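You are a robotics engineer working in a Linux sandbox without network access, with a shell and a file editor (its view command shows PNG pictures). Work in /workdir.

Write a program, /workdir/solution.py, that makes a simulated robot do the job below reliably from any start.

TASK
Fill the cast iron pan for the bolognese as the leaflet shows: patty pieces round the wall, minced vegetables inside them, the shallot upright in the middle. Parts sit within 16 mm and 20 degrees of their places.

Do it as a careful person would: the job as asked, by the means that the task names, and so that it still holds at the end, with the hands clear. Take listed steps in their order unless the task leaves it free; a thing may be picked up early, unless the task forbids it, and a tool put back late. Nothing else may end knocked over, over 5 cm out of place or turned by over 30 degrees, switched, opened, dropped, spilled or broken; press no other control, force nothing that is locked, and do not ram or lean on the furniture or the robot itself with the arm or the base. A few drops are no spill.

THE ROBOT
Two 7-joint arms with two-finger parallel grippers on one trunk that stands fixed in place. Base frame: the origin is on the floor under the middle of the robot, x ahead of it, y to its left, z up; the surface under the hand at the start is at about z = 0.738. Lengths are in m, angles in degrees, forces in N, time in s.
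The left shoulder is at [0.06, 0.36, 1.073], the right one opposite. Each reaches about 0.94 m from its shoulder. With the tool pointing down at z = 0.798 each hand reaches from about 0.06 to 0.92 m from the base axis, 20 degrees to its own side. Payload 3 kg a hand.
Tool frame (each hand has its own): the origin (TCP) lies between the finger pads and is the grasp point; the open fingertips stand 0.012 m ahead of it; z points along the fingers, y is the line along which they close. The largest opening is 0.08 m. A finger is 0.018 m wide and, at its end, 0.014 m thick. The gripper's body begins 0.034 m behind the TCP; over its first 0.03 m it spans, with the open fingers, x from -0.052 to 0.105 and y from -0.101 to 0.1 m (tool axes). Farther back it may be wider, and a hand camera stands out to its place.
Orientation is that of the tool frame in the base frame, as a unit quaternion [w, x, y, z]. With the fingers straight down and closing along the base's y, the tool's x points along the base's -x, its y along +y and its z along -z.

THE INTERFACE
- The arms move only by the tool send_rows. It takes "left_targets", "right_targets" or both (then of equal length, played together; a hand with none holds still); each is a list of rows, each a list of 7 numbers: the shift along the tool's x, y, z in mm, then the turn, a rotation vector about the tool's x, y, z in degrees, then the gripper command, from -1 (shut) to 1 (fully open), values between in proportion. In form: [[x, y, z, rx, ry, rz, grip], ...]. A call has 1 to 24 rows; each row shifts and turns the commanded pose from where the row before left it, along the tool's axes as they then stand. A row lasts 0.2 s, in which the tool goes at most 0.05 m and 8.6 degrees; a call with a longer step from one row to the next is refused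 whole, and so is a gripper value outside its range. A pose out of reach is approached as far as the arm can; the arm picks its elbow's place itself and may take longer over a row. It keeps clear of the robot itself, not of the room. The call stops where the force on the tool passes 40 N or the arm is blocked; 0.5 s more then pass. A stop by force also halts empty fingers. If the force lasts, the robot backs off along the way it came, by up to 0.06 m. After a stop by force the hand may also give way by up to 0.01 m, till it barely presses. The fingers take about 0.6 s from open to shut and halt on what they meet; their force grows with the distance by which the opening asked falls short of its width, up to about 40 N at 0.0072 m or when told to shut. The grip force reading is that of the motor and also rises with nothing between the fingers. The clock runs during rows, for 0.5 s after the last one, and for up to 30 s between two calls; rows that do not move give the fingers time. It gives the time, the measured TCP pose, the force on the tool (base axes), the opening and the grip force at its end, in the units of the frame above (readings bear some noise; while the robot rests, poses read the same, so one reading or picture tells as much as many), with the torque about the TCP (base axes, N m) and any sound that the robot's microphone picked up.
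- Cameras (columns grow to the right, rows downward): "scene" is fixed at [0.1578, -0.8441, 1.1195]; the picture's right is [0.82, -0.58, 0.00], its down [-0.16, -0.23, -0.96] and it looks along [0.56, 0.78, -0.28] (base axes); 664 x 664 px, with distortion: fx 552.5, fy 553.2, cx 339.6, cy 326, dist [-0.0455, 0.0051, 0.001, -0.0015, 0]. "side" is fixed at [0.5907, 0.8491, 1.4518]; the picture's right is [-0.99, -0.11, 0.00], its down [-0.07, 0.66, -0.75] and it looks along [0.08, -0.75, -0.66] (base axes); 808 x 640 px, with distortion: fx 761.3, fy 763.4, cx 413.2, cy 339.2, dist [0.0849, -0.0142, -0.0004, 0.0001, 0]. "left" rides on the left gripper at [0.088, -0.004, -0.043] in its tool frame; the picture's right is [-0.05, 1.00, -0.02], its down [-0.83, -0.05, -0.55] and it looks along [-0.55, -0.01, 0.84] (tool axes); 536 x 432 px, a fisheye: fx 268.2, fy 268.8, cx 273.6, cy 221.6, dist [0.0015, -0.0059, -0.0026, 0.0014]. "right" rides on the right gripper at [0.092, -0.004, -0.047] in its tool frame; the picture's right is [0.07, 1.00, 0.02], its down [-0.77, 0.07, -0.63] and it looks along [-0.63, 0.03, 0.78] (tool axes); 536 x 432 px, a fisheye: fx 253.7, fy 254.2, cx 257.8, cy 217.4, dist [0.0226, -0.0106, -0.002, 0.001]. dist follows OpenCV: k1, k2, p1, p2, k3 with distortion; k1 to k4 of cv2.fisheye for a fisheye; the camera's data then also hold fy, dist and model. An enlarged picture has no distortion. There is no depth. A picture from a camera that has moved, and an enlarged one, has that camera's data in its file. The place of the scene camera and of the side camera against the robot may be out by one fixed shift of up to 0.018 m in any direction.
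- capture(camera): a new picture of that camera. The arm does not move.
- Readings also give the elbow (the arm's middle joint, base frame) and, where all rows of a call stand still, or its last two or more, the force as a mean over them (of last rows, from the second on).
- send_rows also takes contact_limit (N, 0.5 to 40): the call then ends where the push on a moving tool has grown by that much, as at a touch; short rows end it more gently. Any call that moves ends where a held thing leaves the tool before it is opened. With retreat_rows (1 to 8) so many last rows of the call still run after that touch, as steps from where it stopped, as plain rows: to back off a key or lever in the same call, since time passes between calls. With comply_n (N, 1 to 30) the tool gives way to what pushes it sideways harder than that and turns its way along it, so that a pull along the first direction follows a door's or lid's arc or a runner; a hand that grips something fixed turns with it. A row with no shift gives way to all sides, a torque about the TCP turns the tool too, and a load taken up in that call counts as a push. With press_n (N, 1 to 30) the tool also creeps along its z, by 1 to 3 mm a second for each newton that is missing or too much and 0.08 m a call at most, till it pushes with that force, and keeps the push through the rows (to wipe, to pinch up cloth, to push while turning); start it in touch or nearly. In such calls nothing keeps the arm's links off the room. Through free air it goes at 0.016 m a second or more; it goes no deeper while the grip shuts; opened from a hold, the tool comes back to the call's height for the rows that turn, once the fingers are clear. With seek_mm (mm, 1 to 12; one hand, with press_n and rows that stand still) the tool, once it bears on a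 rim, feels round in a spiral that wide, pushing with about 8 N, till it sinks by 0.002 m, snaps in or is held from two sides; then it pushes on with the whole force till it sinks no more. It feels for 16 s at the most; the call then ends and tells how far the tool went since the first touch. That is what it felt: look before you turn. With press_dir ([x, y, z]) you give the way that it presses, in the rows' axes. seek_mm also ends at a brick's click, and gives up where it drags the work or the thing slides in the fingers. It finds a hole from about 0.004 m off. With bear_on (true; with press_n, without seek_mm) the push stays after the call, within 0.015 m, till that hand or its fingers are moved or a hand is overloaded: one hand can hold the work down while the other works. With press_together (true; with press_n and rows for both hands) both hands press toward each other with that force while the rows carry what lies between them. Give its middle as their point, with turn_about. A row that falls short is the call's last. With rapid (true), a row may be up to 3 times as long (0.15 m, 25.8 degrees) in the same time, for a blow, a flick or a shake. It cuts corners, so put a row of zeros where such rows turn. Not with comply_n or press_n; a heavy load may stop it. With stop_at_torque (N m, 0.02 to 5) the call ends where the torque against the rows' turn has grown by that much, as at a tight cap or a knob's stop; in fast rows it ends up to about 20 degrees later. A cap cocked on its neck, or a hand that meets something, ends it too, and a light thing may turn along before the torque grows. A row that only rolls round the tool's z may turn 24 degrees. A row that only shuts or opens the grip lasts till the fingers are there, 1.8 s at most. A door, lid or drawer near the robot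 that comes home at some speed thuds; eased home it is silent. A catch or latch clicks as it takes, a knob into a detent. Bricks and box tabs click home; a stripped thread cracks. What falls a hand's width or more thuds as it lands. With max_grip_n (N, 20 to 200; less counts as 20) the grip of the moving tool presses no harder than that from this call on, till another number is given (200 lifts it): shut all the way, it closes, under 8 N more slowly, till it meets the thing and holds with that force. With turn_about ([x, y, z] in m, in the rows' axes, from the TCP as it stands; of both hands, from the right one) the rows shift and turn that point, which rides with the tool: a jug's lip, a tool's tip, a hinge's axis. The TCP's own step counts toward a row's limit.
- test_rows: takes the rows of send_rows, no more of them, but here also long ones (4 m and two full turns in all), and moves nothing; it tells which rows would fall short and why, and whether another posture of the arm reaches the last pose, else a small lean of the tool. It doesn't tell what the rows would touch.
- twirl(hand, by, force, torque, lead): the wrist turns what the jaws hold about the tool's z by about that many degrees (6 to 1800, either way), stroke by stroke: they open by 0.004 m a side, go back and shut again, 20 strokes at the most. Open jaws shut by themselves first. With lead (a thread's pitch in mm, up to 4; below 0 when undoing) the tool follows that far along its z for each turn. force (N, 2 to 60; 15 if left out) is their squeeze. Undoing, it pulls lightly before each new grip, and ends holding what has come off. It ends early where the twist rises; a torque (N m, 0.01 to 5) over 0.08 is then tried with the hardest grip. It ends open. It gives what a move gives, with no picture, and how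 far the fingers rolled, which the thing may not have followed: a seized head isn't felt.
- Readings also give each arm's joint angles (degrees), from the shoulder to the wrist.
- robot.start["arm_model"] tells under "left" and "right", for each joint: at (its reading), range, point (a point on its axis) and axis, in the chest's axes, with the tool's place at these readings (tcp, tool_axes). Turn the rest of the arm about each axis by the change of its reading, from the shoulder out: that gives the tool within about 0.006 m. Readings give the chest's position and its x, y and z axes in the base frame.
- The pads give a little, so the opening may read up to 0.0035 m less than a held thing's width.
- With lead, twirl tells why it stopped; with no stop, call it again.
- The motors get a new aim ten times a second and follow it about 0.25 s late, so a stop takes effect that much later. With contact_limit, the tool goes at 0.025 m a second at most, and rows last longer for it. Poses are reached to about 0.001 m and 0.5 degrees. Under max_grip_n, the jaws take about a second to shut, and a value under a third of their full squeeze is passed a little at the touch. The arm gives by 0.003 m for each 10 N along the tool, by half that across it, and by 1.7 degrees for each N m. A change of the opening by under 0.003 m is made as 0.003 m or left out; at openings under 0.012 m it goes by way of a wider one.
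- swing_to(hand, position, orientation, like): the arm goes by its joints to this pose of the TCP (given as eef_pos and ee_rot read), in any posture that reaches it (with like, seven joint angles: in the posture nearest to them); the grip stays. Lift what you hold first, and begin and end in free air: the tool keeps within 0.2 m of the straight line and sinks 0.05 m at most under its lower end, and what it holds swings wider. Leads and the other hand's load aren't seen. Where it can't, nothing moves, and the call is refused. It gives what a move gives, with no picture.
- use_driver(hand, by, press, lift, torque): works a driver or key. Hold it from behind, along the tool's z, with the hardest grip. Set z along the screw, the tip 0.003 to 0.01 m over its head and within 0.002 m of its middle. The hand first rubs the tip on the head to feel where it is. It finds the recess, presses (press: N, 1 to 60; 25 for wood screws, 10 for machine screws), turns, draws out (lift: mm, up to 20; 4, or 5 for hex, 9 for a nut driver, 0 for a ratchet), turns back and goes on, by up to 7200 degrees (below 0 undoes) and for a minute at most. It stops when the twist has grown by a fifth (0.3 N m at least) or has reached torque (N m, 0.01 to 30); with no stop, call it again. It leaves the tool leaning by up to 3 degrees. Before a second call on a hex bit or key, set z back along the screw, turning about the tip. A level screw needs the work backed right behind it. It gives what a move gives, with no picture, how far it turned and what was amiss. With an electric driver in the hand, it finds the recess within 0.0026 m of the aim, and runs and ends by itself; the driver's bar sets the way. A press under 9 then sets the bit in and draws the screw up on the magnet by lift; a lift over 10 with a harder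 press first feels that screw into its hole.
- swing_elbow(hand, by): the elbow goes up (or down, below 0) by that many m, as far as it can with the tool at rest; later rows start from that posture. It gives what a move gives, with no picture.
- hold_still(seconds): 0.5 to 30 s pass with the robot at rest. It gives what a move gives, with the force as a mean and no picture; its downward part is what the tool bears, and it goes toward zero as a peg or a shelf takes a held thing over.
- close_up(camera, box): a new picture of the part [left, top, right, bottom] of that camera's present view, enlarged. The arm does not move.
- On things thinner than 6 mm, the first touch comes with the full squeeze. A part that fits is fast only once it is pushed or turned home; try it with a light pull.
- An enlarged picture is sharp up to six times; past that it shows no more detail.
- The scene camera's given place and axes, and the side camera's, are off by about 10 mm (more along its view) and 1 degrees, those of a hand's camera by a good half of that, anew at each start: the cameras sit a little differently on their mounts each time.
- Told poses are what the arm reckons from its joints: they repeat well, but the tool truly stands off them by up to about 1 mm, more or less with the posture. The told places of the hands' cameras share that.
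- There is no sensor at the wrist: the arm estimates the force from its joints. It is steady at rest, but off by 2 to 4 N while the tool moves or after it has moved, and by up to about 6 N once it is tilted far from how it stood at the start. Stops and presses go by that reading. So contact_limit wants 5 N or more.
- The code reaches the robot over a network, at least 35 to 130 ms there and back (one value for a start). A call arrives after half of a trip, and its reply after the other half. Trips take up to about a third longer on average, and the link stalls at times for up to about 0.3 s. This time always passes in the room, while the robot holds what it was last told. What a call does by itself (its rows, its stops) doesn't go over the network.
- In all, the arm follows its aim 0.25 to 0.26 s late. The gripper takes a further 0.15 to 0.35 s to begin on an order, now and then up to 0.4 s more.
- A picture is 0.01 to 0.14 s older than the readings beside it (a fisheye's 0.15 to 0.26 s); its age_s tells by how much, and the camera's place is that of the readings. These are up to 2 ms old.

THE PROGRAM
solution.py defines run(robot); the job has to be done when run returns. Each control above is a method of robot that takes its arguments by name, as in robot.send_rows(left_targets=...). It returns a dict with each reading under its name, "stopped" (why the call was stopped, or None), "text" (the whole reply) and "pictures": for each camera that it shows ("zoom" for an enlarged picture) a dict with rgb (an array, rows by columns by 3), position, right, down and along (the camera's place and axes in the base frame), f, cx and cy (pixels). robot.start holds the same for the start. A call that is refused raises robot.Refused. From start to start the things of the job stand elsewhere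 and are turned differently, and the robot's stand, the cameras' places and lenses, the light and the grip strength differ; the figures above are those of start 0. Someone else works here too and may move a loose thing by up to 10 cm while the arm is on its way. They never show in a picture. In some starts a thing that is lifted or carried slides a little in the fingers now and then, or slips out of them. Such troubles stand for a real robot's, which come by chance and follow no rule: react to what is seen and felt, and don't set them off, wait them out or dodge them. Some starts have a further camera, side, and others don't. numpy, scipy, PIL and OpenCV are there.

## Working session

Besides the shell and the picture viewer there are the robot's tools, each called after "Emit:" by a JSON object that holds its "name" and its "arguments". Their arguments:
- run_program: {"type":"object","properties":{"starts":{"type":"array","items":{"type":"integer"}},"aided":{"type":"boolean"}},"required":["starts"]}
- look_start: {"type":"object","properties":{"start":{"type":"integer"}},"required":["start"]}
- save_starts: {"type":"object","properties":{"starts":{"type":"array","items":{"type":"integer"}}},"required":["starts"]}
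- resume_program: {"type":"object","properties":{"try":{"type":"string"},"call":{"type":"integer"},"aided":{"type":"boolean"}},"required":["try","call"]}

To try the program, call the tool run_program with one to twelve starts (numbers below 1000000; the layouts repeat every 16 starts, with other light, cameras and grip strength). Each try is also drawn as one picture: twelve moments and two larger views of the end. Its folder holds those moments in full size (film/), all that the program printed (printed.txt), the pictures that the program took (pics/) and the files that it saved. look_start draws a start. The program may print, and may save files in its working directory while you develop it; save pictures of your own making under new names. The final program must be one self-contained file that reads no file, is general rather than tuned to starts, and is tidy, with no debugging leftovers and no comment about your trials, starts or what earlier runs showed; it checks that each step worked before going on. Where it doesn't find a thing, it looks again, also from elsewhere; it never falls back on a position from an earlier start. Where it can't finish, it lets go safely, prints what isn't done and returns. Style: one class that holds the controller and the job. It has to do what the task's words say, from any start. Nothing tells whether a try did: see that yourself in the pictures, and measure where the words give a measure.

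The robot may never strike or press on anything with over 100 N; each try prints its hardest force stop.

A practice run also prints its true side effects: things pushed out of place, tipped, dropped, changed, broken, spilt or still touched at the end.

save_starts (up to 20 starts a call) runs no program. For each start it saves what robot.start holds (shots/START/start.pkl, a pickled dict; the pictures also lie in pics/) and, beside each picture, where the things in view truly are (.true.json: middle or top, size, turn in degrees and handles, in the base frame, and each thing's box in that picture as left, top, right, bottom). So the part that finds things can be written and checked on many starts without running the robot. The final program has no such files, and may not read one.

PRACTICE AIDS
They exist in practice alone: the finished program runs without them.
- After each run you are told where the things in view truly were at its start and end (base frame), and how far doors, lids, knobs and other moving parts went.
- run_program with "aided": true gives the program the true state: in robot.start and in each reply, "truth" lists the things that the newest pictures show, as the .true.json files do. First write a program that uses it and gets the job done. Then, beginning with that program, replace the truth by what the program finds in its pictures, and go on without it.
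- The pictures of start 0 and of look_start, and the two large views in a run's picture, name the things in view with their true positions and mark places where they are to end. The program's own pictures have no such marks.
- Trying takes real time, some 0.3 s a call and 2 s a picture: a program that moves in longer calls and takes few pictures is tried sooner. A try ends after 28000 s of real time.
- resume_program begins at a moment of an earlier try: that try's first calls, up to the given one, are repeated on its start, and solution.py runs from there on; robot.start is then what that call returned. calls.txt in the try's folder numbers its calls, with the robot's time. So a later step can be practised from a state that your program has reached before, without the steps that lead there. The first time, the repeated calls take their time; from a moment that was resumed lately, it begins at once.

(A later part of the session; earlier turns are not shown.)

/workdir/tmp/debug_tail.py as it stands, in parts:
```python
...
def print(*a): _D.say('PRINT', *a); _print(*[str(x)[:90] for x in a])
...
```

Emit:
{"name": "run_program", "arguments": {"starts": [7008,7009,7010,7011,7012,7013,7014,7015,7016,7017,7021,7023]}}

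```text
start 7008: the program ran to its end; ended at 1072 s after 703 calls; force stops 0; side effects: none; picture: runs/030_start7008/film.png
truly, at the start (base frame, m): cast iron pan middle [0.706, 0.001, 0.768], turned -88.0 degrees; patty piece middle [0.676, -0.286, 0.76], turned 136.0 degrees; patty piece middle [0.632, 0.413, 0.755], turned -105.0 degrees; patty piece middle [0.55, -0.251, 0.76], turned -131.0 degrees; patty piece middle [0.641, 0.331, 0.76], turned 45.0 degrees; patty piece middle [0.822, -0.355, 0.76], turned 151.0 degrees; patty piece middle [0.624, 0.263, 0.76], turned -9.0 degrees; patty piece middle [0.783, -0.475, 0.75], turned -161.0 degrees; patty piece middle [0.739, 0.45, 0.76], turned 69.0 degrees; patty piece middle [0.682, -0.412, 0.76], turned -92.0 degrees; patty piece middle [0.731, 0.291, 0.76], turned -134.0 degrees; minced carrot portion middle [0.684, -0.232, 0.759], turned -32.0 degrees; minced celery portion middle [0.915, 0.314, 0.759], turned -111.0 degrees; minced onion portion middle [0.607, -0.419, 0.759], turned -65.0 degrees; minced carrot portion middle [0.923, 0.416, 0.754], turned 1.0 degrees; minced celery portion middle [0.838, 0.167, 0.753], turned 89.0 degrees
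truly, at the end (base frame, m): cast iron pan middle [0.706, 0.001, 0.768], turned -88.0 degrees; patty piece middle [0.767, -0.078, 0.755], turned 155.0 degrees; patty piece middle [0.601, 0.03, 0.755], turned -124.0 degrees; patty piece middle [0.641, -0.091, 0.755], turned -111.0 degrees; patty piece middle [0.804, 0.037, 0.755], turned -4.0 degrees; patty piece middle [0.708, -0.101, 0.755], turned 140.0 degrees; patty piece middle [0.7, 0.105, 0.755], turned -18.0 degrees; patty piece middle [0.606, -0.034, 0.755], turned 150.0 degrees; patty piece middle [0.642, 0.084, 0.755], turned 69.0 degrees; patty piece middle [0.807, -0.028, 0.755], turned -52.0 degrees; patty piece middle [0.767, 0.092, 0.755], turned -153.0 degrees; minced carrot portion middle [0.706, -0.046, 0.754], turned -24.0 degrees; minced celery portion middle [0.663, 0.023, 0.754], turned -1.0 degrees; minced onion portion middle [0.666, -0.024, 0.754], turned -26.0 degrees; minced carrot portion middle [0.705, 0.045, 0.754], turned 50.0 degrees; minced celery portion middle [0.746, -0.022, 0.754], turned 15.0 degrees
The pan is filled.

start 7009: the program ran to its end; ended at 1338 s after 805 calls; force stops 0; side effects: none; picture: runs/030_start7009/film.png
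truly, at the start (base frame, m): cast iron pan middle [0.658, -0.195, 0.777], turned -94.0 degrees; patty piece middle [0.525, -0.611, 0.768], turned 64.0 degrees; patty piece middle [0.565, 0.025, 0.768], turned -136.0 degrees; patty piece middle [0.64, -0.556, 0.768], turned 100.0 degrees; patty piece middle [0.527, 0.108, 0.768], turned -143.0 degrees; patty piece middle [0.672, -0.647, 0.768], turned 25.0 degrees; patty piece middle [0.648, 0.088, 0.768], turned -171.0 degrees; patty piece middle [0.777, -0.621, 0.768], turned 51.0 degrees; patty piece middle [0.642, 0.161, 0.768], turned -108.0 degrees; patty piece middle [0.639, -0.445, 0.768], turned -126.0 degrees; patty piece middle [0.628, 0.238, 0.768], turned 72.0 degrees; minced carrot portion middle [0.821, -0.488, 0.767], turned -32.0 degrees; minced celery portion middle [0.727, 0.066, 0.767], turned 15.0 degrees; minced onion portion middle [0.808, -0.546, 0.767], turned -22.0 degrees; minced carrot portion middle [0.745, -0.543, 0.767], turned 46.0 degrees; minced celery portion middle [0.861, 0.127, 0.757], turned -175.0 degrees
truly, at the end (base frame, m): cast iron pan middle [0.658, -0.195, 0.777], turned -94.0 degrees; patty piece middle [0.762, -0.168, 0.763], turned -76.0 degrees; patty piece middle [0.665, -0.093, 0.763], turned -136.0 degrees; patty piece middle [0.652, -0.297, 0.763], turned 130.0 degrees; patty piece middle [0.601, -0.101, 0.763], turned 178.0 degrees; patty piece middle [0.714, -0.283, 0.763], turned 55.0 degrees; patty piece middle [0.563, -0.154, 0.763], turned 139.0 degrees; patty piece middle [0.729, -0.11, 0.763], turned 90.0 degrees; patty piece middle [0.59, -0.273, 0.763], turned 121.0 degrees; patty piece middle [0.761, -0.233, 0.763], turned -26.0 degrees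; patty piece middle [0.561, -0.219, 0.763], turned 33.0 degrees; minced carrot portion middle [0.664, -0.145, 0.762], turned -3.0 degrees; minced celery portion middle [0.62, -0.167, 0.762], turned -13.0 degrees; minced onion portion middle [0.701, -0.173, 0.762], turned 15.0 degrees; minced carrot portion middle [0.657, -0.24, 0.762], turned 77.0 degrees; minced celery portion middle [0.699, -0.22, 0.762], turned 175.0 degrees
Trying again: the patty is no longer where it was seen
Trying again: the pan's rim is not found
The pan is filled.

start 7010: the program ran to its end; ended at 1177 s after 789 calls; force stops 0; side effects: none; picture: runs/030_start7010/film.png
truly, at the start (base frame, m): cast iron pan middle [0.642, -0.071, 0.762], turned -97.0 degrees; patty piece middle [0.563, -0.398, 0.753], turned 102.0 degrees; patty piece middle [0.555, 0.332, 0.753], turned 130.0 degrees; patty piece middle [0.657, -0.368, 0.753], turned -13.0 degrees; patty piece middle [0.495, 0.253, 0.753], turned -152.0 degrees; patty piece middle [0.495, -0.397, 0.753], turned 127.0 degrees; patty piece middle [0.49, 0.305, 0.753], turned 52.0 degrees; patty piece middle [0.712, -0.516, 0.753], turned 31.0 degrees; patty piece middle [0.629, 0.147, 0.753], turned -44.0 degrees; patty piece middle [0.715, -0.471, 0.753], turned 92.0 degrees; patty piece middle [0.544, 0.231, 0.753], turned 117.0 degrees; minced carrot portion middle [0.719, -0.405, 0.752], turned -18.0 degrees; minced celery portion middle [0.565, -0.492, 0.752], turned 58.0 degrees; minced onion portion middle [0.761, 0.342, 0.752], turned 65.0 degrees; minced carrot portion middle [0.612, -0.431, 0.752], turned -17.0 degrees; minced celery portion middle [0.699, 0.352, 0.752], turned -9.0 degrees
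truly, at the end (base frame, m): cast iron pan middle [0.642, -0.071, 0.762], turned -97.0 degrees; patty piece middle [0.741, -0.05, 0.749], turned -100.0 degrees; patty piece middle [0.655, 0.031, 0.749], turned 79.0 degrees; patty piece middle [0.692, -0.164, 0.749], turned -6.0 degrees; patty piece middle [0.59, 0.02, 0.749], turned -172.0 degrees; patty piece middle [0.573, -0.148, 0.749], turned 156.0 degrees; patty piece middle [0.715, 0.007, 0.749], turned -9.0 degrees; patty piece middle [0.732, -0.114, 0.749], turned 69.0 degrees; patty piece middle [0.548, -0.031, 0.749], turned -14.0 degrees; patty piece middle [0.63, -0.173, 0.749], turned 112.0 degrees; patty piece middle [0.542, -0.092, 0.749], turned 98.0 degrees; minced carrot portion middle [0.647, -0.027, 0.748], turned 12.0 degrees; minced celery portion middle [0.679, -0.099, 0.748], turned 136.0 degrees; minced onion portion middle [0.684, -0.057, 0.748], turned 34.0 degrees; minced carrot portion middle [0.636, -0.119, 0.748], turned 23.0 degrees; minced celery portion middle [0.606, -0.045, 0.748], turned -35.0 degrees
Trying again: the onion is no longer where it was seen
Trying again: the onion is no longer where it was seen
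Trying again: the onion is no longer where it was seen
Trying again: the onion is no longer where it was seen
Trying again: the onion is no longer where it was seen
The pan is filled.

start 7011: the program ran to its end; ended at 1423 s after 946 calls; force stops 0; side effects: none; picture: runs/030_start7011/film.png
truly, at the start (base frame, m): cast iron pan middle [0.739, -0.146, 0.761], turned -72.0 degrees; patty piece middle [0.632, -0.492, 0.754], turned 66.0 degrees; patty piece middle [0.524, 0.265, 0.754], turned 94.0 degrees; patty piece middle [0.711, -0.587, 0.754], turned -117.0 degrees; patty piece middle [0.556, 0.127, 0.754], turned 108.0 degrees; patty piece middle [0.905, -0.491, 0.754], turned 128.0 degrees; patty piece middle [0.55, 0.022, 0.749], turned -157.0 degrees; patty piece middle [0.718, -0.501, 0.754], turned -160.0 degrees; patty piece middle [0.668, 0.27, 0.754], turned -86.0 degrees; patty piece middle [0.637, -0.446, 0.754], turned -112.0 degrees; patty piece middle [0.664, 0.089, 0.754], turned -55.0 degrees; minced carrot portion middle [0.786, 0.214, 0.753], turned 33.0 degrees; minced celery portion middle [0.844, -0.461, 0.753], turned 28.0 degrees; minced onion portion middle [0.738, -0.35, 0.748], turned -93.0 degrees; minced carrot portion middle [0.718, 0.271, 0.753], turned -180.0 degrees; minced celery portion middle [0.793, -0.539, 0.753], turned 21.0 degrees
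truly, at the end (base frame, m): cast iron pan middle [0.739, -0.146, 0.761], turned -72.0 degrees; patty piece middle [0.66, -0.206, 0.749], turned 86.0 degrees; patty piece middle [0.815, -0.2, 0.749], turned 55.0 degrees; patty piece middle [0.77, -0.242, 0.749], turned -87.0 degrees; patty piece middle [0.658, -0.089, 0.749], turned 96.0 degrees; patty piece middle [0.709, -0.242, 0.749], turned 26.0 degrees; patty piece middle [0.64, -0.148, 0.749], turned 113.0 degrees; patty piece middle [0.768, -0.054, 0.749], turned -129.0 degrees; patty piece middle [0.82, -0.087, 0.749], turned 65.0 degrees; patty piece middle [0.837, -0.147, 0.749], turned -13.0 degrees; patty piece middle [0.707, -0.054, 0.749], turned -55.0 degrees; minced carrot portion middle [0.725, -0.105, 0.748], turned 3.0 degrees; minced celery portion middle [0.781, -0.156, 0.748], turned 48.0 degrees; minced onion portion middle [0.769, -0.113, 0.748], turned -123.0 degrees; minced carrot portion middle [0.751, -0.189, 0.748], turned 141.0 degrees; minced celery portion middle [0.696, -0.138, 0.748], turned 61.0 degrees
The pan is filled.

start 7012: the program ran to its end; ended at 1005 s after 665 calls; force stops 0; side effects: none; picture: runs/030_start7012/film.png
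truly, at the start (base frame, m): cast iron pan middle [0.684, 0.041, 0.773], turned -81.0 degrees; patty piece middle [0.561, -0.186, 0.767], turned 86.0 degrees; patty piece middle [0.606, 0.418, 0.767], turned 78.0 degrees; patty piece middle [0.608, -0.412, 0.767], turned 63.0 degrees; patty piece middle [0.588, 0.373, 0.767], turned -98.0 degrees; patty piece middle [0.887, -0.255, 0.756], turned -60.0 degrees; patty piece middle [0.639, 0.264, 0.767], turned 22.0 degrees; patty piece middle [0.66, -0.408, 0.767], turned -82.0 degrees; patty piece middle [0.673, 0.379, 0.767], turned -81.0 degrees; patty piece middle [0.787, -0.308, 0.767], turned 176.0 degrees; patty piece middle [0.661, 0.456, 0.767], turned 3.0 degrees; minced carrot portion middle [0.76, -0.375, 0.766], turned -129.0 degrees; minced celery portion middle [0.788, -0.243, 0.766], turned 105.0 degrees; minced onion portion middle [0.8, 0.286, 0.766], turned 96.0 degrees; minced carrot portion middle [0.839, 0.523, 0.766], turned -97.0 degrees; minced celery portion middle [0.781, -0.173, 0.766], turned 41.0 degrees
truly, at the end (base frame, m): cast iron pan middle [0.684, 0.041, 0.773], turned -81.0 degrees; patty piece middle [0.593, 0.056, 0.761], turned 76.0 degrees; patty piece middle [0.728, 0.124, 0.761], turned -13.0 degrees; patty piece middle [0.748, -0.028, 0.761], turned 173.0 degrees; patty piece middle [0.779, 0.024, 0.761], turned 42.0 degrees; patty piece middle [0.639, -0.047, 0.761], turned 169.0 degrees; patty piece middle [0.67, 0.132, 0.761], turned 12.0 degrees; patty piece middle [0.597, -0.002, 0.761], turned -42.0 degrees; patty piece middle [0.768, 0.081, 0.761], turned -130.0 degrees; patty piece middle [0.699, -0.053, 0.761], turned -163.0 degrees; patty piece middle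 [0.616, 0.106, 0.761], turned -28.0 degrees; minced carrot portion middle [0.69, -0.002, 0.76], turned -99.0 degrees; minced celery portion middle [0.722, 0.024, 0.76], turned 125.0 degrees; minced onion portion middle [0.648, 0.013, 0.76], turned 76.0 degrees; minced carrot portion middle [0.676, 0.08, 0.76], turned -86.0 degrees; minced celery portion middle [0.644, 0.054, 0.76], turned 61.0 degrees
The pan is filled.

start 7013: the program did not end by itself; ended at 39902 s after 37678 calls; force stops 0; side effects: none; picture: runs/030_start7013/film.png
truly, at the start (base frame, m): cast iron pan middle [0.669, -0.013, 0.766], turned -83.0 degrees; patty piece middle [0.847, -0.302, 0.759], turned -84.0 degrees; patty piece middle [0.535, 0.372, 0.759], turned -62.0 degrees; patty piece middle [0.704, -0.41, 0.759], turned 122.0 degrees; patty piece middle [0.514, 0.278, 0.759], turned -54.0 degrees; patty piece middle [0.656, -0.374, 0.759], turned 44.0 degrees; patty piece middle [0.554, 0.208, 0.759], turned -61.0 degrees; patty piece middle [0.615, -0.41, 0.759], turned -37.0 degrees; patty piece middle [0.647, 0.386, 0.759], turned 20.0 degrees; patty piece middle [0.891, -0.368, 0.759], turned 172.0 degrees; patty piece middle [0.639, 0.204, 0.759], turned -118.0 degrees; minced carrot portion middle [0.743, 0.426, 0.758], turned 3.0 degrees; minced celery portion middle [0.703, -0.332, 0.758], turned 83.0 degrees; minced onion portion middle [0.727, -0.225, 0.758], turned -59.0 degrees; minced carrot portion middle [0.8, 0.415, 0.758], turned 105.0 degrees; minced celery portion middle [0.789, 0.234, 0.758], turned 174.0 degrees
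truly, at the end (base frame, m): cast iron pan middle [0.669, -0.013, 0.766], turned -83.0 degrees; patty piece middle [0.764, -0.032, 0.754], turned -63.0 degrees; patty piece middle [0.535, 0.372, 0.759], turned -62.0 degrees; patty piece middle [0.581, -0.056, 0.754], turned 162.0 degrees; patty piece middle [0.514, 0.278, 0.759], turned -54.0 degrees; patty piece middle [0.734, -0.085, 0.754], turned 103.0 degrees; patty piece middle [0.602, 0.058, 0.754], turned -82.0 degrees; patty piece middle [0.62, -0.1, 0.754], turned 4.0 degrees; patty piece middle [0.713, 0.072, 0.754], turned -40.0 degrees; patty piece middle [0.68, -0.109, 0.754], turned 134.0 degrees; patty piece middle [0.755, 0.027, 0.754], turned -168.0 degrees; minced carrot portion middle [0.743, 0.426, 0.758], turned 3.0 degrees; minced celery portion middle [0.703, -0.332, 0.758], turned 83.0 degrees; minced onion portion middle [0.727, -0.225, 0.758], turned -59.0 degrees; minced carrot portion middle [0.8, 0.415, 0.758], turned 105.0 degrees; minced celery portion middle [0.789, 0.234, 0.758], turned 174.0 degrees

start 7014: the program ran to its end; ended at 1158 s after 745 calls; force stops 0; side effects: none; picture: runs/030_start7014/film.png
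truly, at the start (base frame, m): cast iron pan middle [0.687, -0.111, 0.772], turned -77.0 degrees; patty piece middle [0.599, -0.327, 0.763], turned 64.0 degrees; patty piece middle [0.698, 0.135, 0.763], turned 95.0 degrees; patty piece middle [0.65, -0.365, 0.763], turned -151.0 degrees; patty piece middle [0.654, 0.278, 0.763], turned 42.0 degrees; patty piece middle [0.638, -0.424, 0.763], turned 40.0 degrees; patty piece middle [0.597, 0.179, 0.763], turned 131.0 degrees; patty piece middle [0.79, -0.557, 0.763], turned 83.0 degrees; patty piece middle [0.739, 0.306, 0.763], turned 163.0 degrees; patty piece middle [0.696, -0.424, 0.763], turned -84.0 degrees; patty piece middle [0.765, 0.163, 0.763], turned 80.0 degrees; minced carrot portion middle [0.813, -0.469, 0.762], turned -166.0 degrees; minced celery portion middle [0.672, -0.543, 0.762], turned -46.0 degrees; minced onion portion middle [0.628, -0.545, 0.762], turned 56.0 degrees; minced carrot portion middle [0.924, 0.185, 0.752], turned -17.0 degrees; minced celery portion middle [0.816, 0.325, 0.762], turned 54.0 degrees
truly, at the end (base frame, m): cast iron pan middle [0.687, -0.111, 0.772], turned -77.0 degrees; patty piece middle [0.646, -0.208, 0.759], turned 75.0 degrees; patty piece middle [0.664, -0.009, 0.759], turned 85.0 degrees; patty piece middle [0.791, -0.122, 0.759], turned -99.0 degrees; patty piece middle [0.729, -0.016, 0.759], turned 11.0 degrees; patty piece middle [0.598, -0.165, 0.759], turned 70.0 degrees; patty piece middle [0.778, -0.059, 0.759], turned 111.0 degrees; patty piece middle [0.766, -0.184, 0.759], turned 114.0 degrees; patty piece middle [0.585, -0.103, 0.759], turned 132.0 degrees; patty piece middle [0.71, -0.217, 0.759], turned -24.0 degrees; patty piece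 middle [0.609, -0.044, 0.759], turned 60.0 degrees; minced carrot portion middle [0.699, -0.159, 0.758], turned -136.0 degrees; minced celery portion middle [0.734, -0.128, 0.758], turned -15.0 degrees; minced onion portion middle [0.653, -0.147, 0.758], turned 95.0 degrees; minced carrot portion middle [0.677, -0.067, 0.758], turned -26.0 degrees; minced celery portion middle [0.642, -0.099, 0.758], turned 15.0 degrees
Trying again: the patty is no longer where it was seen
The pan is filled.

start 7015: the program ran to its end; ended at 1259 s after 878 calls; force stops 0; side effects: none; picture: runs/030_start7015/film.png
truly, at the start (base frame, m): cast iron pan middle [0.632, -0.037, 0.772], turned -92.0 degrees; patty piece middle [0.442, -0.429, 0.765], turned 124.0 degrees; patty piece middle [0.547, 0.417, 0.765], turned -58.0 degrees; patty piece middle [0.701, -0.404, 0.765], turned -176.0 degrees; patty piece middle [0.636, 0.398, 0.765], turned -89.0 degrees; patty piece middle [0.552, -0.289, 0.765], turned 161.0 degrees; patty piece middle [0.625, 0.355, 0.765], turned 6.0 degrees; patty piece middle [0.666, -0.326, 0.765], turned 76.0 degrees; patty piece middle [0.605, 0.206, 0.765], turned -134.0 degrees; patty piece middle [0.539, -0.227, 0.765], turned -17.0 degrees; patty piece middle [0.523, 0.306, 0.765], turned -65.0 degrees; minced carrot portion middle [0.789, -0.328, 0.764], turned 99.0 degrees; minced celery portion middle [0.577, -0.363, 0.764], turned 177.0 degrees; minced onion portion middle [0.569, -0.448, 0.764], turned 5.0 degrees; minced carrot portion middle [0.735, 0.436, 0.755], turned -17.0 degrees; minced celery portion middle [0.826, 0.363, 0.764], turned -141.0 degrees
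truly, at the end (base frame, m): cast iron pan middle [0.632, -0.037, 0.772], turned -92.0 degrees; patty piece middle [0.546, -0.063, 0.761], turned 165.0 degrees; patty piece middle [0.723, -0.013, 0.761], turned 133.0 degrees; patty piece middle [0.685, -0.114, 0.761], turned -123.0 degrees; patty piece middle [0.69, 0.036, 0.761], turned -109.0 degrees; patty piece middle [0.631, -0.129, 0.761], turned -160.0 degrees; patty piece middle [0.582, 0.037, 0.761], turned -24.0 degrees; patty piece middle [0.577, -0.11, 0.761], turned 96.0 degrees; patty piece middle [0.545, -0.006, 0.761], turned -154.0 degrees; patty piece middle [0.723, -0.072, 0.761], turned 74.0 degrees; patty piece middle [0.636, 0.053, 0.761], turned -115.0 degrees; minced carrot portion middle [0.632, -0.079, 0.76], turned 119.0 degrees; minced celery portion middle [0.669, -0.059, 0.76], turned -153.0 degrees; minced onion portion middle [0.598, -0.058, 0.76], turned 45.0 degrees; minced carrot portion middle [0.635, 0.003, 0.76], turned -7.0 degrees; minced celery portion middle [0.599, -0.015, 0.76], turned -171.0 degrees
The pan is filled.

start 7016: the program ran to its end; ended at 1091 s after 711 calls; force stops 0; side effects: none; picture: runs/030_start7016/film.png
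truly, at the start (base frame, m): cast iron pan middle [0.683, -0.066, 0.769], turned -84.0 degrees; patty piece middle [0.543, -0.299, 0.761], turned 41.0 degrees; patty piece middle [0.655, 0.384, 0.761], turned -82.0 degrees; patty piece middle [0.504, -0.483, 0.761], turned -59.0 degrees; patty piece middle [0.679, 0.254, 0.761], turned -69.0 degrees; patty piece middle [0.6, -0.442, 0.761], turned -104.0 degrees; patty piece middle [0.616, 0.182, 0.761], turned -139.0 degrees; patty piece middle [0.589, -0.495, 0.761], turned -90.0 degrees; patty piece middle [0.752, 0.282, 0.761], turned 67.0 degrees; patty piece middle [0.733, -0.525, 0.761], turned 87.0 degrees; patty piece middle [0.707, 0.194, 0.761], turned 61.0 degrees; minced carrot portion middle [0.515, -0.332, 0.76], turned -32.0 degrees; minced celery portion middle [0.614, -0.362, 0.76], turned -178.0 degrees; minced onion portion middle [0.826, -0.397, 0.75], turned 14.0 degrees; minced carrot portion middle [0.862, 0.162, 0.76], turned -157.0 degrees; minced celery portion middle [0.848, 0.314, 0.76], turned 22.0 degrees
truly, at the end (base frame, m): cast iron pan middle [0.683, -0.066, 0.769], turned -84.0 degrees; patty piece middle [0.749, -0.142, 0.756], turned 90.0 degrees; patty piece middle [0.673, 0.033, 0.756], turned -114.0 degrees; patty piece middle [0.63, -0.15, 0.756], turned -9.0 degrees; patty piece middle [0.735, 0.023, 0.756], turned -89.0 degrees; patty piece middle [0.693, -0.168, 0.756], turned -54.0 degrees; patty piece middle [0.585, -0.044, 0.756], turned 170.0 degrees; patty piece middle [0.784, -0.087, 0.756], turned 9.0 degrees; patty piece middle [0.616, 0.009, 0.756], turned 48.0 degrees; patty piece middle [0.59, -0.107, 0.756], turned 128.0 degrees; patty piece middle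 [0.777, -0.023, 0.756], turned 29.0 degrees; minced carrot portion middle [0.687, -0.111, 0.755], turned 27.0 degrees; minced celery portion middle [0.722, -0.083, 0.755], turned -168.0 degrees; minced onion portion middle [0.645, -0.092, 0.755], turned -26.0 degrees; minced carrot portion middle [0.679, -0.023, 0.755], turned -47.0 degrees; minced celery portion middle [0.64, -0.048, 0.755], turned -7.0 degrees
The pan is filled.

start 7017: the program ran to its end; ended at 1073 s after 713 calls; force stops 0; side effects: none; picture: runs/030_start7017/film.png
truly, at the start (base frame, m): cast iron pan middle [0.724, -0.046, 0.771], turned -81.0 degrees; patty piece middle [0.67, -0.263, 0.764], turned -126.0 degrees; patty piece middle [0.669, 0.296, 0.764], turned 53.0 degrees; patty piece middle [0.848, -0.383, 0.764], turned 163.0 degrees; patty piece middle [0.551, 0.259, 0.764], turned 93.0 degrees; patty piece middle [0.662, -0.472, 0.764], turned 155.0 degrees; patty piece middle [0.662, 0.155, 0.764], turned 111.0 degrees; patty piece middle [0.778, -0.281, 0.764], turned 142.0 degrees; patty piece middle [0.559, 0.141, 0.764], turned 114.0 degrees; patty piece middle [0.673, -0.377, 0.764], turned -35.0 degrees; patty piece middle [0.635, 0.395, 0.764], turned 159.0 degrees; minced carrot portion middle [0.759, -0.483, 0.763], turned 93.0 degrees; minced celery portion middle [0.919, -0.257, 0.763], turned -79.0 degrees; minced onion portion middle [0.854, -0.455, 0.763], turned 8.0 degrees; minced carrot portion middle [0.751, 0.455, 0.753], turned -5.0 degrees; minced celery portion middle [0.794, 0.175, 0.763], turned 142.0 degrees
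truly, at the end (base frame, m): cast iron pan middle [0.724, -0.046, 0.771], turned -81.0 degrees; patty piece middle [0.826, -0.064, 0.759], turned 134.0 degrees; patty piece middle [0.775, 0.043, 0.759], turned 34.0 degrees; patty piece middle [0.637, -0.091, 0.759], turned 33.0 degrees; patty piece middle [0.709, 0.054, 0.759], turned 84.0 degrees; patty piece middle [0.794, -0.118, 0.759], turned -175.0 degrees; patty piece middle [0.813, -0.005, 0.759], turned -131.0 degrees; patty piece middle [0.739, -0.145, 0.759], turned 153.0 degrees; patty piece middle [0.628, -0.032, 0.759], turned 96.0 degrees; patty piece middle [0.678, -0.138, 0.759], turned -14.0 degrees; patty piece middle [0.654, 0.025, 0.759], turned 121.0 degrees; minced carrot portion middle [0.732, -0.092, 0.758], turned 124.0 degrees; minced celery portion middle [0.766, -0.064, 0.758], turned -89.0 degrees; minced onion portion middle [0.69, -0.075, 0.758], turned -63.0 degrees; minced carrot portion middle [0.719, -0.003, 0.758], turned -46.0 degrees; minced celery portion middle [0.683, -0.031, 0.758], turned 112.0 degrees
The pan is filled.

start 7021: the program ran to its end; ended at 1135 s after 716 calls; force stops 1, the hardest at 40 N; side effects: none; picture: runs/030_start7021/film.png
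truly, at the start (base frame, m): cast iron pan middle [0.662, -0.061, 0.76], turned -85.0 degrees; patty piece middle [0.652, -0.302, 0.753], turned -151.0 degrees; patty piece middle [0.621, 0.336, 0.753], turned 163.0 degrees; patty piece middle [0.62, -0.431, 0.753], turned 54.0 degrees; patty piece middle [0.553, 0.188, 0.753], turned -27.0 degrees; patty piece middle [0.577, -0.496, 0.753], turned 106.0 degrees; patty piece middle [0.676, 0.177, 0.753], turned 113.0 degrees; patty piece middle [0.793, -0.314, 0.753], turned 53.0 degrees; patty piece middle [0.65, 0.225, 0.753], turned -68.0 degrees; patty piece middle [0.652, -0.481, 0.753], turned 18.0 degrees; patty piece middle [0.479, 0.224, 0.743], turned 12.0 degrees; minced carrot portion middle [0.576, -0.339, 0.752], turned 100.0 degrees; minced celery portion middle [0.78, -0.427, 0.752], turned -153.0 degrees; minced onion portion middle [0.842, -0.402, 0.752], turned 93.0 degrees; minced carrot portion middle [0.762, 0.17, 0.752], turned 112.0 degrees; minced celery portion middle [0.816, 0.262, 0.742], turned -154.0 degrees
truly, at the end (base frame, m): cast iron pan middle [0.662, -0.061, 0.76], turned -85.0 degrees; patty piece middle [0.615, -0.144, 0.748], turned -129.0 degrees; patty piece middle [0.654, 0.032, 0.748], turned 114.0 degrees; patty piece middle [0.577, -0.1, 0.748], turned 84.0 degrees; patty piece middle [0.572, -0.043, 0.748], turned -27.0 degrees; patty piece middle [0.755, -0.083, 0.748], turned 116.0 degrees; patty piece middle [0.75, -0.025, 0.748], turned 62.0 degrees; patty piece middle [0.672, -0.156, 0.748], turned 63.0 degrees; patty piece middle [0.602, 0.007, 0.748], turned -88.0 degrees; patty piece middle [0.723, -0.134, 0.748], turned 78.0 degrees; patty piece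 middle [0.71, 0.018, 0.748], turned -88.0 degrees; minced carrot portion middle [0.665, -0.105, 0.747], turned 119.0 degrees; minced celery portion middle [0.7, -0.08, 0.747], turned -123.0 degrees; minced onion portion middle [0.628, -0.087, 0.747], turned -7.0 degrees; minced carrot portion middle [0.659, -0.021, 0.747], turned 104.0 degrees; minced celery portion middle [0.625, -0.044, 0.747], turned -114.0 degrees
The pan is filled.

start 7023: the program ran to its end; ended at 1074 s after 726 calls; force stops 0; side effects: none; picture: runs/030_start7023/film.png
truly, at the start (base frame, m): cast iron pan middle [0.697, 0.0, 0.758], turned -92.0 degrees; patty piece middle [0.8, -0.322, 0.751], turned 132.0 degrees; patty piece middle [0.632, 0.376, 0.751], turned 16.0 degrees; patty piece middle [0.889, -0.359, 0.751], turned -69.0 degrees; patty piece middle [0.69, 0.311, 0.751], turned -149.0 degrees; patty piece middle [0.633, -0.421, 0.751], turned 60.0 degrees; patty piece middle [0.547, 0.207, 0.746], turned 122.0 degrees; patty piece middle [0.822, -0.205, 0.751], turned 10.0 degrees; patty piece middle [0.59, 0.313, 0.751], turned 53.0 degrees; patty piece middle [0.668, -0.381, 0.751], turned 52.0 degrees; patty piece middle [0.608, 0.238, 0.751], turned -170.0 degrees; minced carrot portion middle [0.786, 0.347, 0.751], turned -170.0 degrees; minced celery portion middle [0.732, -0.301, 0.751], turned -10.0 degrees; minced onion portion middle [0.88, -0.268, 0.751], turned 42.0 degrees; minced carrot portion middle [0.736, 0.486, 0.74], turned -155.0 degrees; minced celery portion middle [0.807, 0.388, 0.751], turned -69.0 degrees
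truly, at the end (base frame, m): cast iron pan middle [0.697, 0.0, 0.758], turned -92.0 degrees; patty piece middle [0.604, -0.027, 0.746], turned 163.0 degrees; patty piece middle [0.786, 0.026, 0.746], turned -113.0 degrees; patty piece middle [0.691, -0.096, 0.746], turned -119.0 degrees; patty piece middle [0.755, 0.075, 0.746], turned -170.0 degrees; patty piece middle [0.638, -0.077, 0.746], turned 90.0 degrees; patty piece middle [0.608, 0.031, 0.746], turned 29.0 degrees; patty piece middle [0.787, -0.035, 0.746], turned 30.0 degrees; patty piece middle [0.642, 0.078, 0.746], turned 5.0 degrees; patty piece middle [0.749, -0.079, 0.746], turned 93.0 degrees; patty piece middle [0.699, 0.097, 0.746], turned 149.0 degrees; minced carrot portion middle [0.694, -0.042, 0.745], turned 160.0 degrees; minced celery portion middle [0.734, -0.025, 0.745], turned 11.0 degrees; minced onion portion middle [0.656, -0.019, 0.745], turned 161.0 degrees; minced carrot portion middle [0.698, 0.043, 0.745], turned 156.0 degrees; minced celery portion middle [0.659, 0.022, 0.745], turned -109.0 degrees
The pan is filled.
```

```bash
cd /workdir/runs; head -3 030_start7013/calls.txt | cut -c1-250; sed -n '425,470p' 030_start7013/calls.txt | cut -c1-200; tail -22 030_start7013/calls.txt | cut -c1-200; cat 030_start7013/printed.txt | head; ls 030_start7013/pics | tail -5
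```

```text
1 2.6 s send_rows
2 4.2 s send_rows
3 5.7 s hold_still
425 627.6 s hold_still
426 628.9 s send_rows
427 629.8 s send_rows
428 630.6 s send_rows
429 631.6 s hold_still
430 632.7 s hold_still
431 633.8 s hold_still
432 635.0 s send_rows
433 636.0 s send_rows
434 636.8 s send_rows
435 637.9 s hold_still
436 638.9 s hold_still
437 640.0 s hold_still
438 641.3 s send_rows
439 642.4 s send_rows
440 643.2 s send_rows
441 644.2 s hold_still
442 645.3 s hold_still
443 646.4 s hold_still
444 647.6 s send_rows
445 648.8 s send_rows
446 649.6 s send_rows
447 650.6 s hold_still
448 651.7 s hold_still
449 652.8 s hold_still
450 654.0 s send_rows
451 655.0 s send_rows
452 655.8 s send_rows
453 656.8 s hold_still
454 657.9 s hold_still
455 658.9 s hold_still
456 660.2 s send_rows
457 661.6 s send_rows
458 662.4 s send_rows
459 663.5 s hold_still
460 664.5 s hold_still
461 665.6 s hold_still
462 666.8 s send_rows
463 667.8 s send_rows
464 668.6 s send_rows
465 669.6 s hold_still
466 670.7 s hold_still
467 671.8 s hold_still
468 673.0 s send_rows
469 674.2 s send_rows
470 675.0 s send_rows
37657 39879.8 s send_rows
37658 39880.6 s send_rows
37659 39881.6 s hold_still
37660 39882.7 s hold_still
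37661 39883.8 s hold_still
37662 39885.0 s send_rows
37663 39886.2 s send_rows
37664 39887.0 s send_rows
37665 39888.1 s hold_still
37666 39889.1 s hold_still
37667 39890.2 s hold_still
37668 39891.5 s send_rows
37669 39892.6 s send_rows
37670 39893.4 s send_rows
37671 39894.5 s hold_still
37672 39895.6 s hold_still
37673 39896.6 s hold_still
37674 39897.9 s send_rows
37675 39898.8 s send_rows
37676 39899.6 s send_rows
37677 39900.7 s hold_still
37678 39901.8 s hold_still
419_zoom.png
422_zoom.json
422_zoom.png
426_zoom.json
426_zoom.png
```

```bash
cd /workdir/runs; grep -n -i -E "stop|force" 030_start7021/calls.txt | cut -c1-250 | head -20
```

```text
(no output)
```

```bash
cd /workdir/runs; sed -n '385,436p' 030_start7013/calls.txt | awk '{printf "%s:%s:%s  ", $1,$2,$4}'; echo; ls 030_start7013/pics | grep png | tail -8; awk 'NR>440{d=$2-p; k=(NR-441)%6; s[k]+=d; n[k]++; t[k]=t[k]==""||t[k]==$4?$4:"mixed"} {p=$2} END{for(k=0;k<6;k++) print k,t[k],s[k]/n[k]}' 030_start7013/calls.txt
```

```text
385:585.3:send_rows  386:586.1:send_rows  387:587.1:hold_still  388:588.2:hold_still  389:589.3:hold_still  390:590.6:send_rows  391:591.7:send_rows  392:592.5:send_rows  393:593.6:hold_still  394:594.6:hold_still  395:595.7:hold_still  396:597.0:send_rows  397:598.1:send_rows  398:598.9:send_rows  399:600.0:hold_still  400:601.0:hold_still  401:602.1:hold_still  402:603.4:send_rows  403:604.5:send_rows  404:605.3:send_rows  405:606.4:hold_still  406:607.4:hold_still  407:608.5:hold_still  408:609.8:send_rows  409:610.9:send_rows  410:611.7:send_rows  411:612.8:hold_still  412:613.8:hold_still  413:614.9:hold_still  414:616.2:send_rows  415:617.1:send_rows  416:617.9:send_rows  417:619.0:hold_still  418:620.1:hold_still  419:621.2:hold_still  420:622.4:send_rows  421:623.6:send_rows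  422:624.4:send_rows  423:625.5:hold_still  424:626.5:hold_still  425:627.6:hold_still  426:628.9:send_rows  427:629.8:send_rows  428:630.6:send_rows  429:631.6:hold_still  430:632.7:hold_still  431:633.8:hold_still  432:635.0:send_rows  433:636.0:send_rows  434:636.8:send_rows  435:637.9:hold_still  436:638.9:hold_still  
389_zoom.png
392_zoom.png
405_left.png
413_zoom.png
416_zoom.png
419_zoom.png
422_zoom.png
426_zoom.png
0 hold_still 1.07011
1 hold_still 1.07092
2 hold_still 1.06898
3 send_rows 1.27212
4 send_rows 1.07444
5 send_rows 0.768982
```

View /workdir/runs/030_start7013/film.png

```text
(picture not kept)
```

```bash
cd /workdir/runs; sed -n '350,392p' 030_start7013/calls.txt | awk '{printf "%s:%s:%s  ", $1,$2,$4}'; echo; grep -h PINCH 028_*/log.txt 024_*/log.txt | awk '{print NF}' | sort -n | uniq -c; grep -h PINCH 028_*/log.txt 024_*/log.txt 02[0-3]_*/log.txt | awk 'NF>12' | head -20
```

```text
350:533.1:send_rows  351:534.3:send_rows  352:535.6:send_rows  353:536.9:send_rows  354:538.1:send_rows  355:539.2:hold_still  356:540.3:hold_still  357:541.4:hold_still  358:543.1:send_rows  359:544.7:send_rows  360:547.1:send_rows  361:547.1:capture  362:549.0:send_rows  363:551.3:send_rows  364:552.5:send_rows  365:554.3:send_rows  366:555.8:send_rows  367:558.5:send_rows  368:560.0:hold_still  369:560.1:close_up  370:561.5:send_rows  371:563.0:hold_still  372:563.1:close_up  373:568.2:send_rows  374:569.7:hold_still  375:569.8:close_up  376:571.2:send_rows  377:572.7:hold_still  378:572.8:close_up  379:575.2:send_rows  380:578.6:send_rows  381:578.7:close_up  382:581.5:send_rows  383:582.8:send_rows  384:584.0:send_rows  385:585.3:send_rows  386:586.1:send_rows  387:587.1:hold_still  388:588.2:hold_still  389:589.3:hold_still  390:590.6:send_rows  391:591.7:send_rows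  392:592.5:send_rows  
    286 9
    115 11
      8 13
[426] PINCH 40.0 48.7:0.0 45.5:0.0 42.6:0.0 40.9:0.1 40.9:0.0m 39.1:1.3 39.1:1.1m 38.9:1.4 38.9:2.1m True
[888] PINCH 30.3 39.6:0.2 36.5:0.0 33.6:0.0 30.7:0.8 30.7:0.7m 30.0:1.1 30.0:0.8m 29.5:1.6 29.5:1.6m True
[931] PINCH 27.2 36.8:0.0 33.9:0.1 31.0:0.0 28.2:1.0 28.2:0.4m 27.2:0.6 27.2:0.8m 26.6:1.4 26.6:1.2m True
[997] PINCH 29.0 38.0:0.1 35.0:0.0 32.0:0.1 29.3:0.6 29.3:0.8m 28.7:0.4 28.7:0.6m 28.3:1.8 28.5:1.9m True
[1132] PINCH 28.7 38.0:0.1 35.0:0.0 32.0:0.1 29.4:1.0 29.4:1.1m 29.0:0.7 29.0:0.8m 28.7:1.6 28.7:1.6m True
[722] PINCH 26.9 36.0:0.0 32.9:0.0 30.1:0.0 27.3:1.2 27.3:0.9m 26.7:0.5 26.4:0.8m 26.0:1.3 26.0:1.3m True
[998] PINCH 26.9 36.6:0.0 33.5:0.1 30.7:0.2 27.6:0.5 27.6:0.6m 27.0:0.7 27.0:0.6m 26.4:1.1 26.4:1.0m True
[950] PINCH 27.2 36.9:0.1 33.8:0.1 30.8:0.1 27.9:0.2 27.9:0.8m 27.4:0.8 27.4:0.8m 26.8:1.3 26.8:1.3m True
[764] PINCH 36.5 45.0:0.1 42.0:0.1 39.0:0.1 36.0:0.0 36.0:0.0m 35.0:0.0 35.0:0.1m 33.0:0.1 33.0:0.1m 31.0:0.1 31.0:0.1m False
[987] PINCH 36.5 45.0:0.0 42.0:0.0 39.0:0.1 36.0:0.1 36.0:0.1m 35.0:0.1 35.0:0.1m 33.0:0.0 33.0:0.0m 31.0:0.1 31.0:0.1m False
[1204] PINCH 36.5 45.0:0.1 42.0:0.0 39.0:0.1 36.0:0.1 36.0:0.1m 35.0:0.0 35.0:0.1m 33.0:0.0 33.0:0.1m 31.0:0.0 31.0:0.0m False
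[1031] PINCH 27.8 36.5:0.1 33.6:0.0 30.7:0.1 28.2:1.4 28.2:1.0m 27.8:0.1 27.8:0.1m 26.2:1.0 26.2:0.8m True
[1373] PINCH 32.2 41.7:0.1 38.7:0.0 35.7:0.1 32.7:0.1 32.7:0.1m 31.5:0.1 31.5:0.1m 30.0:1.5 30.0:1.4m True
[1469] PINCH 32.2 40.8:0.1 37.8:0.1 34.8:0.1 31.8:0.1 31.8:0.1m 30.0:0.0 30.0:0.1m 29.1:0.1 29.1:0.1m 28.2:0.5 28.2:0.5m 27.3:0.9 27.3:0.5m 26.7:0.5 26.7:1.4m True
[1570] PINCH 32.2 41.1:0.0 38.1:0.0 35.1:0.0 32.1:0.1 32.1:0.1m 30.9:0.1 30.9:0.1m 29.1:0.1 29.1:0.2m 28.2:0.9 28.2:0.8m 27.6:1.2 27.6:0.9m True
[1661] PINCH 32.2 41.7:0.0 38.7:0.0 35.7:0.1 32.7:0.1 32.7:0.1m 31.5:0.0 31.5:0.0m 29.7:0.1 29.7:0.1m 28.5:0.1 28.5:0.1m 27.3:2.1 27.3:1.8m True
[1759] PINCH 32.2 41.1:0.0 38.1:0.1 35.1:0.0 32.1:0.0 32.1:0.0m 30.9:0.0 30.9:0.1m 29.1:0.1 29.1:0.1m 28.2:0.2 28.2:0.4m 27.3:0.1 27.3:0.5m 27.0:2.1 27.0:1.8m True
[1850] PINCH 32.2 40.8:0.0 37.8:0.0 34.8:0.0 31.8:0.1 31.8:0.1m 30.6:0.1 30.6:0.1m 28.8:0.0 28.8:0.1m 27.9:0.4 27.9:0.5m 27.3:1.4 27.3:1.9m True
[1947] PINCH 32.2 41.1:0.0 38.1:0.1 35.1:0.0 32.1:0.1 32.1:0.1m 30.9:0.0 30.9:0.0m 29.1:0.1 29.1:0.1m 28.5:1.2 28.5:1.1m 27.6:0.6 27.6:0.4m 27.3:2.0 27.3:2.1m True
[2041] PINCH 32.2 41.1:0.1 38.1:0.0 35.1:0.1 32.1:0.0 32.1:0.1m 30.9:0.1 30.9:0.1m 29.1:0.0 29.1:0.1m 27.9:0.1 27.9:0.1m 26.4:1.2 26.4:0.8m False
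```

```bash
cd /workdir; cp solution.py tmp/solution_030.py; cat > solution.py <<'E'
def run(robot):
    st = robot.start
    def show(tag, st): print(tag, round(st['time'],1), 'w', round(1000*st['left_gripper_width'],2), 'f', st['left_finger_force'], st['stopped'])
    def go(w):
        st = robot.send_rows(left_targets=[[0,0,0,0,0,0,w/0.04-1]]); show(f'ask {1000*w:.2f}', st); return st
    show('start', st)
    for i in range(4): st = go(st['left_gripper_width']-0.00205)
    print(st['text'][:900])
    for i in range(3): st = robot.hold_still(seconds=0.5); show('hold', st)
    aim = st['left_gripper_width']
    for d in (0.00205, 0.0023, 0.0026):
        st = go(aim - d); st = robot.hold_still(seconds=0.5); show('hold', st)
        if st['left_gripper_width'] < aim - 0.0005: break
E
```

```text
(no output)
```

Emit:
{"name": "resume_program", "arguments": {"try": "030_start7013", "call": 382}}

```text
start 7013: the program ran to its end; ended at 595 s after 13 calls; force stops 0; side effects: patty is still touched; picture: runs/031_start7013/film.png
truly, at the start (base frame, m): cast iron pan middle [0.669, -0.013, 0.766], turned -83.0 degrees; patty piece middle [0.847, -0.302, 0.759], turned -84.0 degrees; patty piece middle [0.535, 0.372, 0.759], turned -62.0 degrees; patty piece middle [0.704, -0.41, 0.759], turned 122.0 degrees; patty piece middle [0.514, 0.278, 0.759], turned -54.0 degrees; patty piece middle [0.656, -0.374, 0.759], turned 44.0 degrees; patty piece middle [0.554, 0.208, 0.759], turned -61.0 degrees; patty piece middle [0.615, -0.41, 0.759], turned -37.0 degrees; patty piece middle [0.647, 0.386, 0.759], turned 20.0 degrees; patty piece middle [0.891, -0.368, 0.759], turned 172.0 degrees; patty piece middle [0.639, 0.204, 0.759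], turned -118.0 degrees; minced carrot portion middle [0.743, 0.426, 0.758], turned 3.0 degrees; minced celery portion middle [0.703, -0.332, 0.758], turned 83.0 degrees; minced onion portion middle [0.727, -0.225, 0.758], turned -59.0 degrees; minced carrot portion middle [0.8, 0.415, 0.758], turned 105.0 degrees; minced celery portion middle [0.789, 0.234, 0.758], turned 174.0 degrees
truly, at the end (base frame, m): cast iron pan middle [0.669, -0.013, 0.766], turned -83.0 degrees; patty piece middle [0.764, -0.032, 0.754], turned -63.0 degrees; patty piece middle [0.535, 0.372, 0.759], turned -62.0 degrees; patty piece middle [0.581, -0.056, 0.754], turned 162.0 degrees; patty piece middle [0.514, 0.278, 0.759], turned -54.0 degrees; patty piece middle [0.734, -0.085, 0.754], turned 103.0 degrees; patty piece middle [0.602, 0.058, 0.754], turned -82.0 degrees; patty piece middle [0.62, -0.1, 0.754], turned 4.0 degrees; patty piece middle [0.713, 0.072, 0.754], turned -40.0 degrees; patty piece middle [0.68, -0.109, 0.754], turned 134.0 degrees; patty piece middle [0.755, 0.027, 0.754], turned -168.0 degrees; minced carrot portion middle [0.743, 0.426, 0.758], turned 3.0 degrees; minced celery portion middle [0.703, -0.332, 0.758], turned 83.0 degrees; minced onion portion middle [0.727, -0.225, 0.758], turned -59.0 degrees; minced carrot portion middle [0.8, 0.415, 0.758], turned 105.0 degrees; minced celery portion middle [0.789, 0.234, 0.758], turned 174.0 degrees
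start 581.5 w 49.9 f 0.0 None
ask 47.85 582.8 w 46.8 f 0.0 None
ask 44.75 584.0 w 43.7 f 0.1 None
ask 41.65 585.3 w 41.0 f 0.0 None
ask 38.95 586.1 w 41.0 f 0.0 None
time: 586.1
left_eef_pos: [0.5356, 0.3723, 0.7682]
left_ee_rot: [0.052, 0.945, 0.253, -0.201]
left_force: [0.2, 0.6, -1.5]
left_mean force: [0.1, 0.56, -1.36]
left_torque: [0.16, 0.16, -0.01]
left_gripper_width: 0.041
left_finger_force: 0.0
left_joint angles: [-23.3, 32.1, 18.3, 124.3, -0.2, 47.1, -155.7]
left_elbow: [0.2858, 0.429, 1.299]
right_eef_pos: [0.4176, -0.5116, 1.0009]
right_ee_rot: [0.0, -0.523, 0.853, -0.002]
right_force: [0.1, 0.5, 0.7]
right_mean force: [0.12, 0.62, 0.7]
right_torque: [-0.1, 0.03, -0.11]
right_gripper_width: 0.08
right_finger_force: 0.0
right_joint angles: [-13.0, -22.8, -10.1, 153.3, -5.4, 49.1, -81.8]
right_elbow: [0.0099, -0.3631, 1.3959]
left joints allow a turn about the tool's z of: [90.0, -310.0]
chest position: [0.0, -0.0, 1.073]
chest axes: [[1.0, 0.0, 0.0], [0.0, 1.0, 0.0], [0.0, 0.0, 1.0]]
hold 587.1 w 41.0 f 0.1 None
hold 588.2 w 41.0 f 0.1 None
hold 589.3 w 41.0 f 0.1 None
ask 38.95 590.1 w 41.0 f 0.0 None
hold 591.1 w 41.0 f 0.1 None
ask 38.70 591.9 w 41.0 f 0.0 None
hold 593.0 w 41.0 f 0.0 None
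ask 38.40 594.2 w 38.2 f 1.7 None
hold 595.3 w 38.2 f 2.1 None
```

```bash
cd /workdir; cat > solution.py <<'E'
def run(robot):
    out = open('log.txt', 'w')
    for hand, bases in (('right', (40.87, 46.0, 31.0)), ('left', (49.0, 40.87))):
        def go(w):
            st = robot.send_rows(**{hand + '_targets': [[0,0,0,0,0,0,w/40-1]]}); return round(1000*st[hand + '_gripper_width'], 2), st[hand + '_finger_force']
        for base in bases:
            line = []
            for d in (1.4, 1.6, 1.8, 1.9, 1.97, 2.03, 2.1, 2.3):
                go(base + 5); a = go(base); b = go(base - d); line.append(f'{d}:{a[0]}>{b[0]}({b[1]})')
            print(hand, base, *line, file=out, flush=True)
E
```

```text
(no output)
```

Emit:
{"name": "resume_program", "arguments": {"try": "030_start7013", "call": 382}}

```text
start 7013: the program ran to its end; ended at 707 s after 120 calls; force stops 0; side effects: patty is still touched; picture: runs/032_start7013/film.png
truly, at the start (base frame, m): cast iron pan middle [0.669, -0.013, 0.766], turned -83.0 degrees; patty piece middle [0.847, -0.302, 0.759], turned -84.0 degrees; patty piece middle [0.535, 0.372, 0.759], turned -62.0 degrees; patty piece middle [0.704, -0.41, 0.759], turned 122.0 degrees; patty piece middle [0.514, 0.278, 0.759], turned -54.0 degrees; patty piece middle [0.656, -0.374, 0.759], turned 44.0 degrees; patty piece middle [0.554, 0.208, 0.759], turned -61.0 degrees; patty piece middle [0.615, -0.41, 0.759], turned -37.0 degrees; patty piece middle [0.647, 0.386, 0.759], turned 20.0 degrees; patty piece middle [0.891, -0.368, 0.759], turned 172.0 degrees; patty piece middle [0.639, 0.204, 0.759], turned -118.0 degrees; minced carrot portion middle [0.743, 0.426, 0.758], turned 3.0 degrees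; minced celery portion middle [0.703, -0.332, 0.758], turned 83.0 degrees; minced onion portion middle [0.727, -0.225, 0.758], turned -59.0 degrees; minced carrot portion middle [0.8, 0.415, 0.758], turned 105.0 degrees; minced celery portion middle [0.789, 0.234, 0.758], turned 174.0 degrees
truly, at the end (base frame, m): cast iron pan middle [0.669, -0.013, 0.766], turned -83.0 degrees; patty piece middle [0.764, -0.032, 0.754], turned -63.0 degrees; patty piece middle [0.535, 0.372, 0.759], turned -62.0 degrees; patty piece middle [0.581, -0.056, 0.754], turned 162.0 degrees; patty piece middle [0.514, 0.278, 0.759], turned -54.0 degrees; patty piece middle [0.734, -0.085, 0.754], turned 103.0 degrees; patty piece middle [0.602, 0.058, 0.754], turned -82.0 degrees; patty piece middle [0.62, -0.1, 0.754], turned 4.0 degrees; patty piece middle [0.713, 0.072, 0.754], turned -40.0 degrees; patty piece middle [0.68, -0.109, 0.754], turned 134.0 degrees; patty piece middle [0.755, 0.027, 0.754], turned -168.0 degrees; minced carrot portion middle [0.743, 0.426, 0.758], turned 3.0 degrees; minced celery portion middle [0.703, -0.332, 0.758], turned 83.0 degrees; minced onion portion middle [0.727, -0.225, 0.758], turned -59.0 degrees; minced carrot portion middle [0.8, 0.415, 0.758], turned 105.0 degrees; minced celery portion middle [0.789, 0.234, 0.758], turned 174.0 degrees
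```

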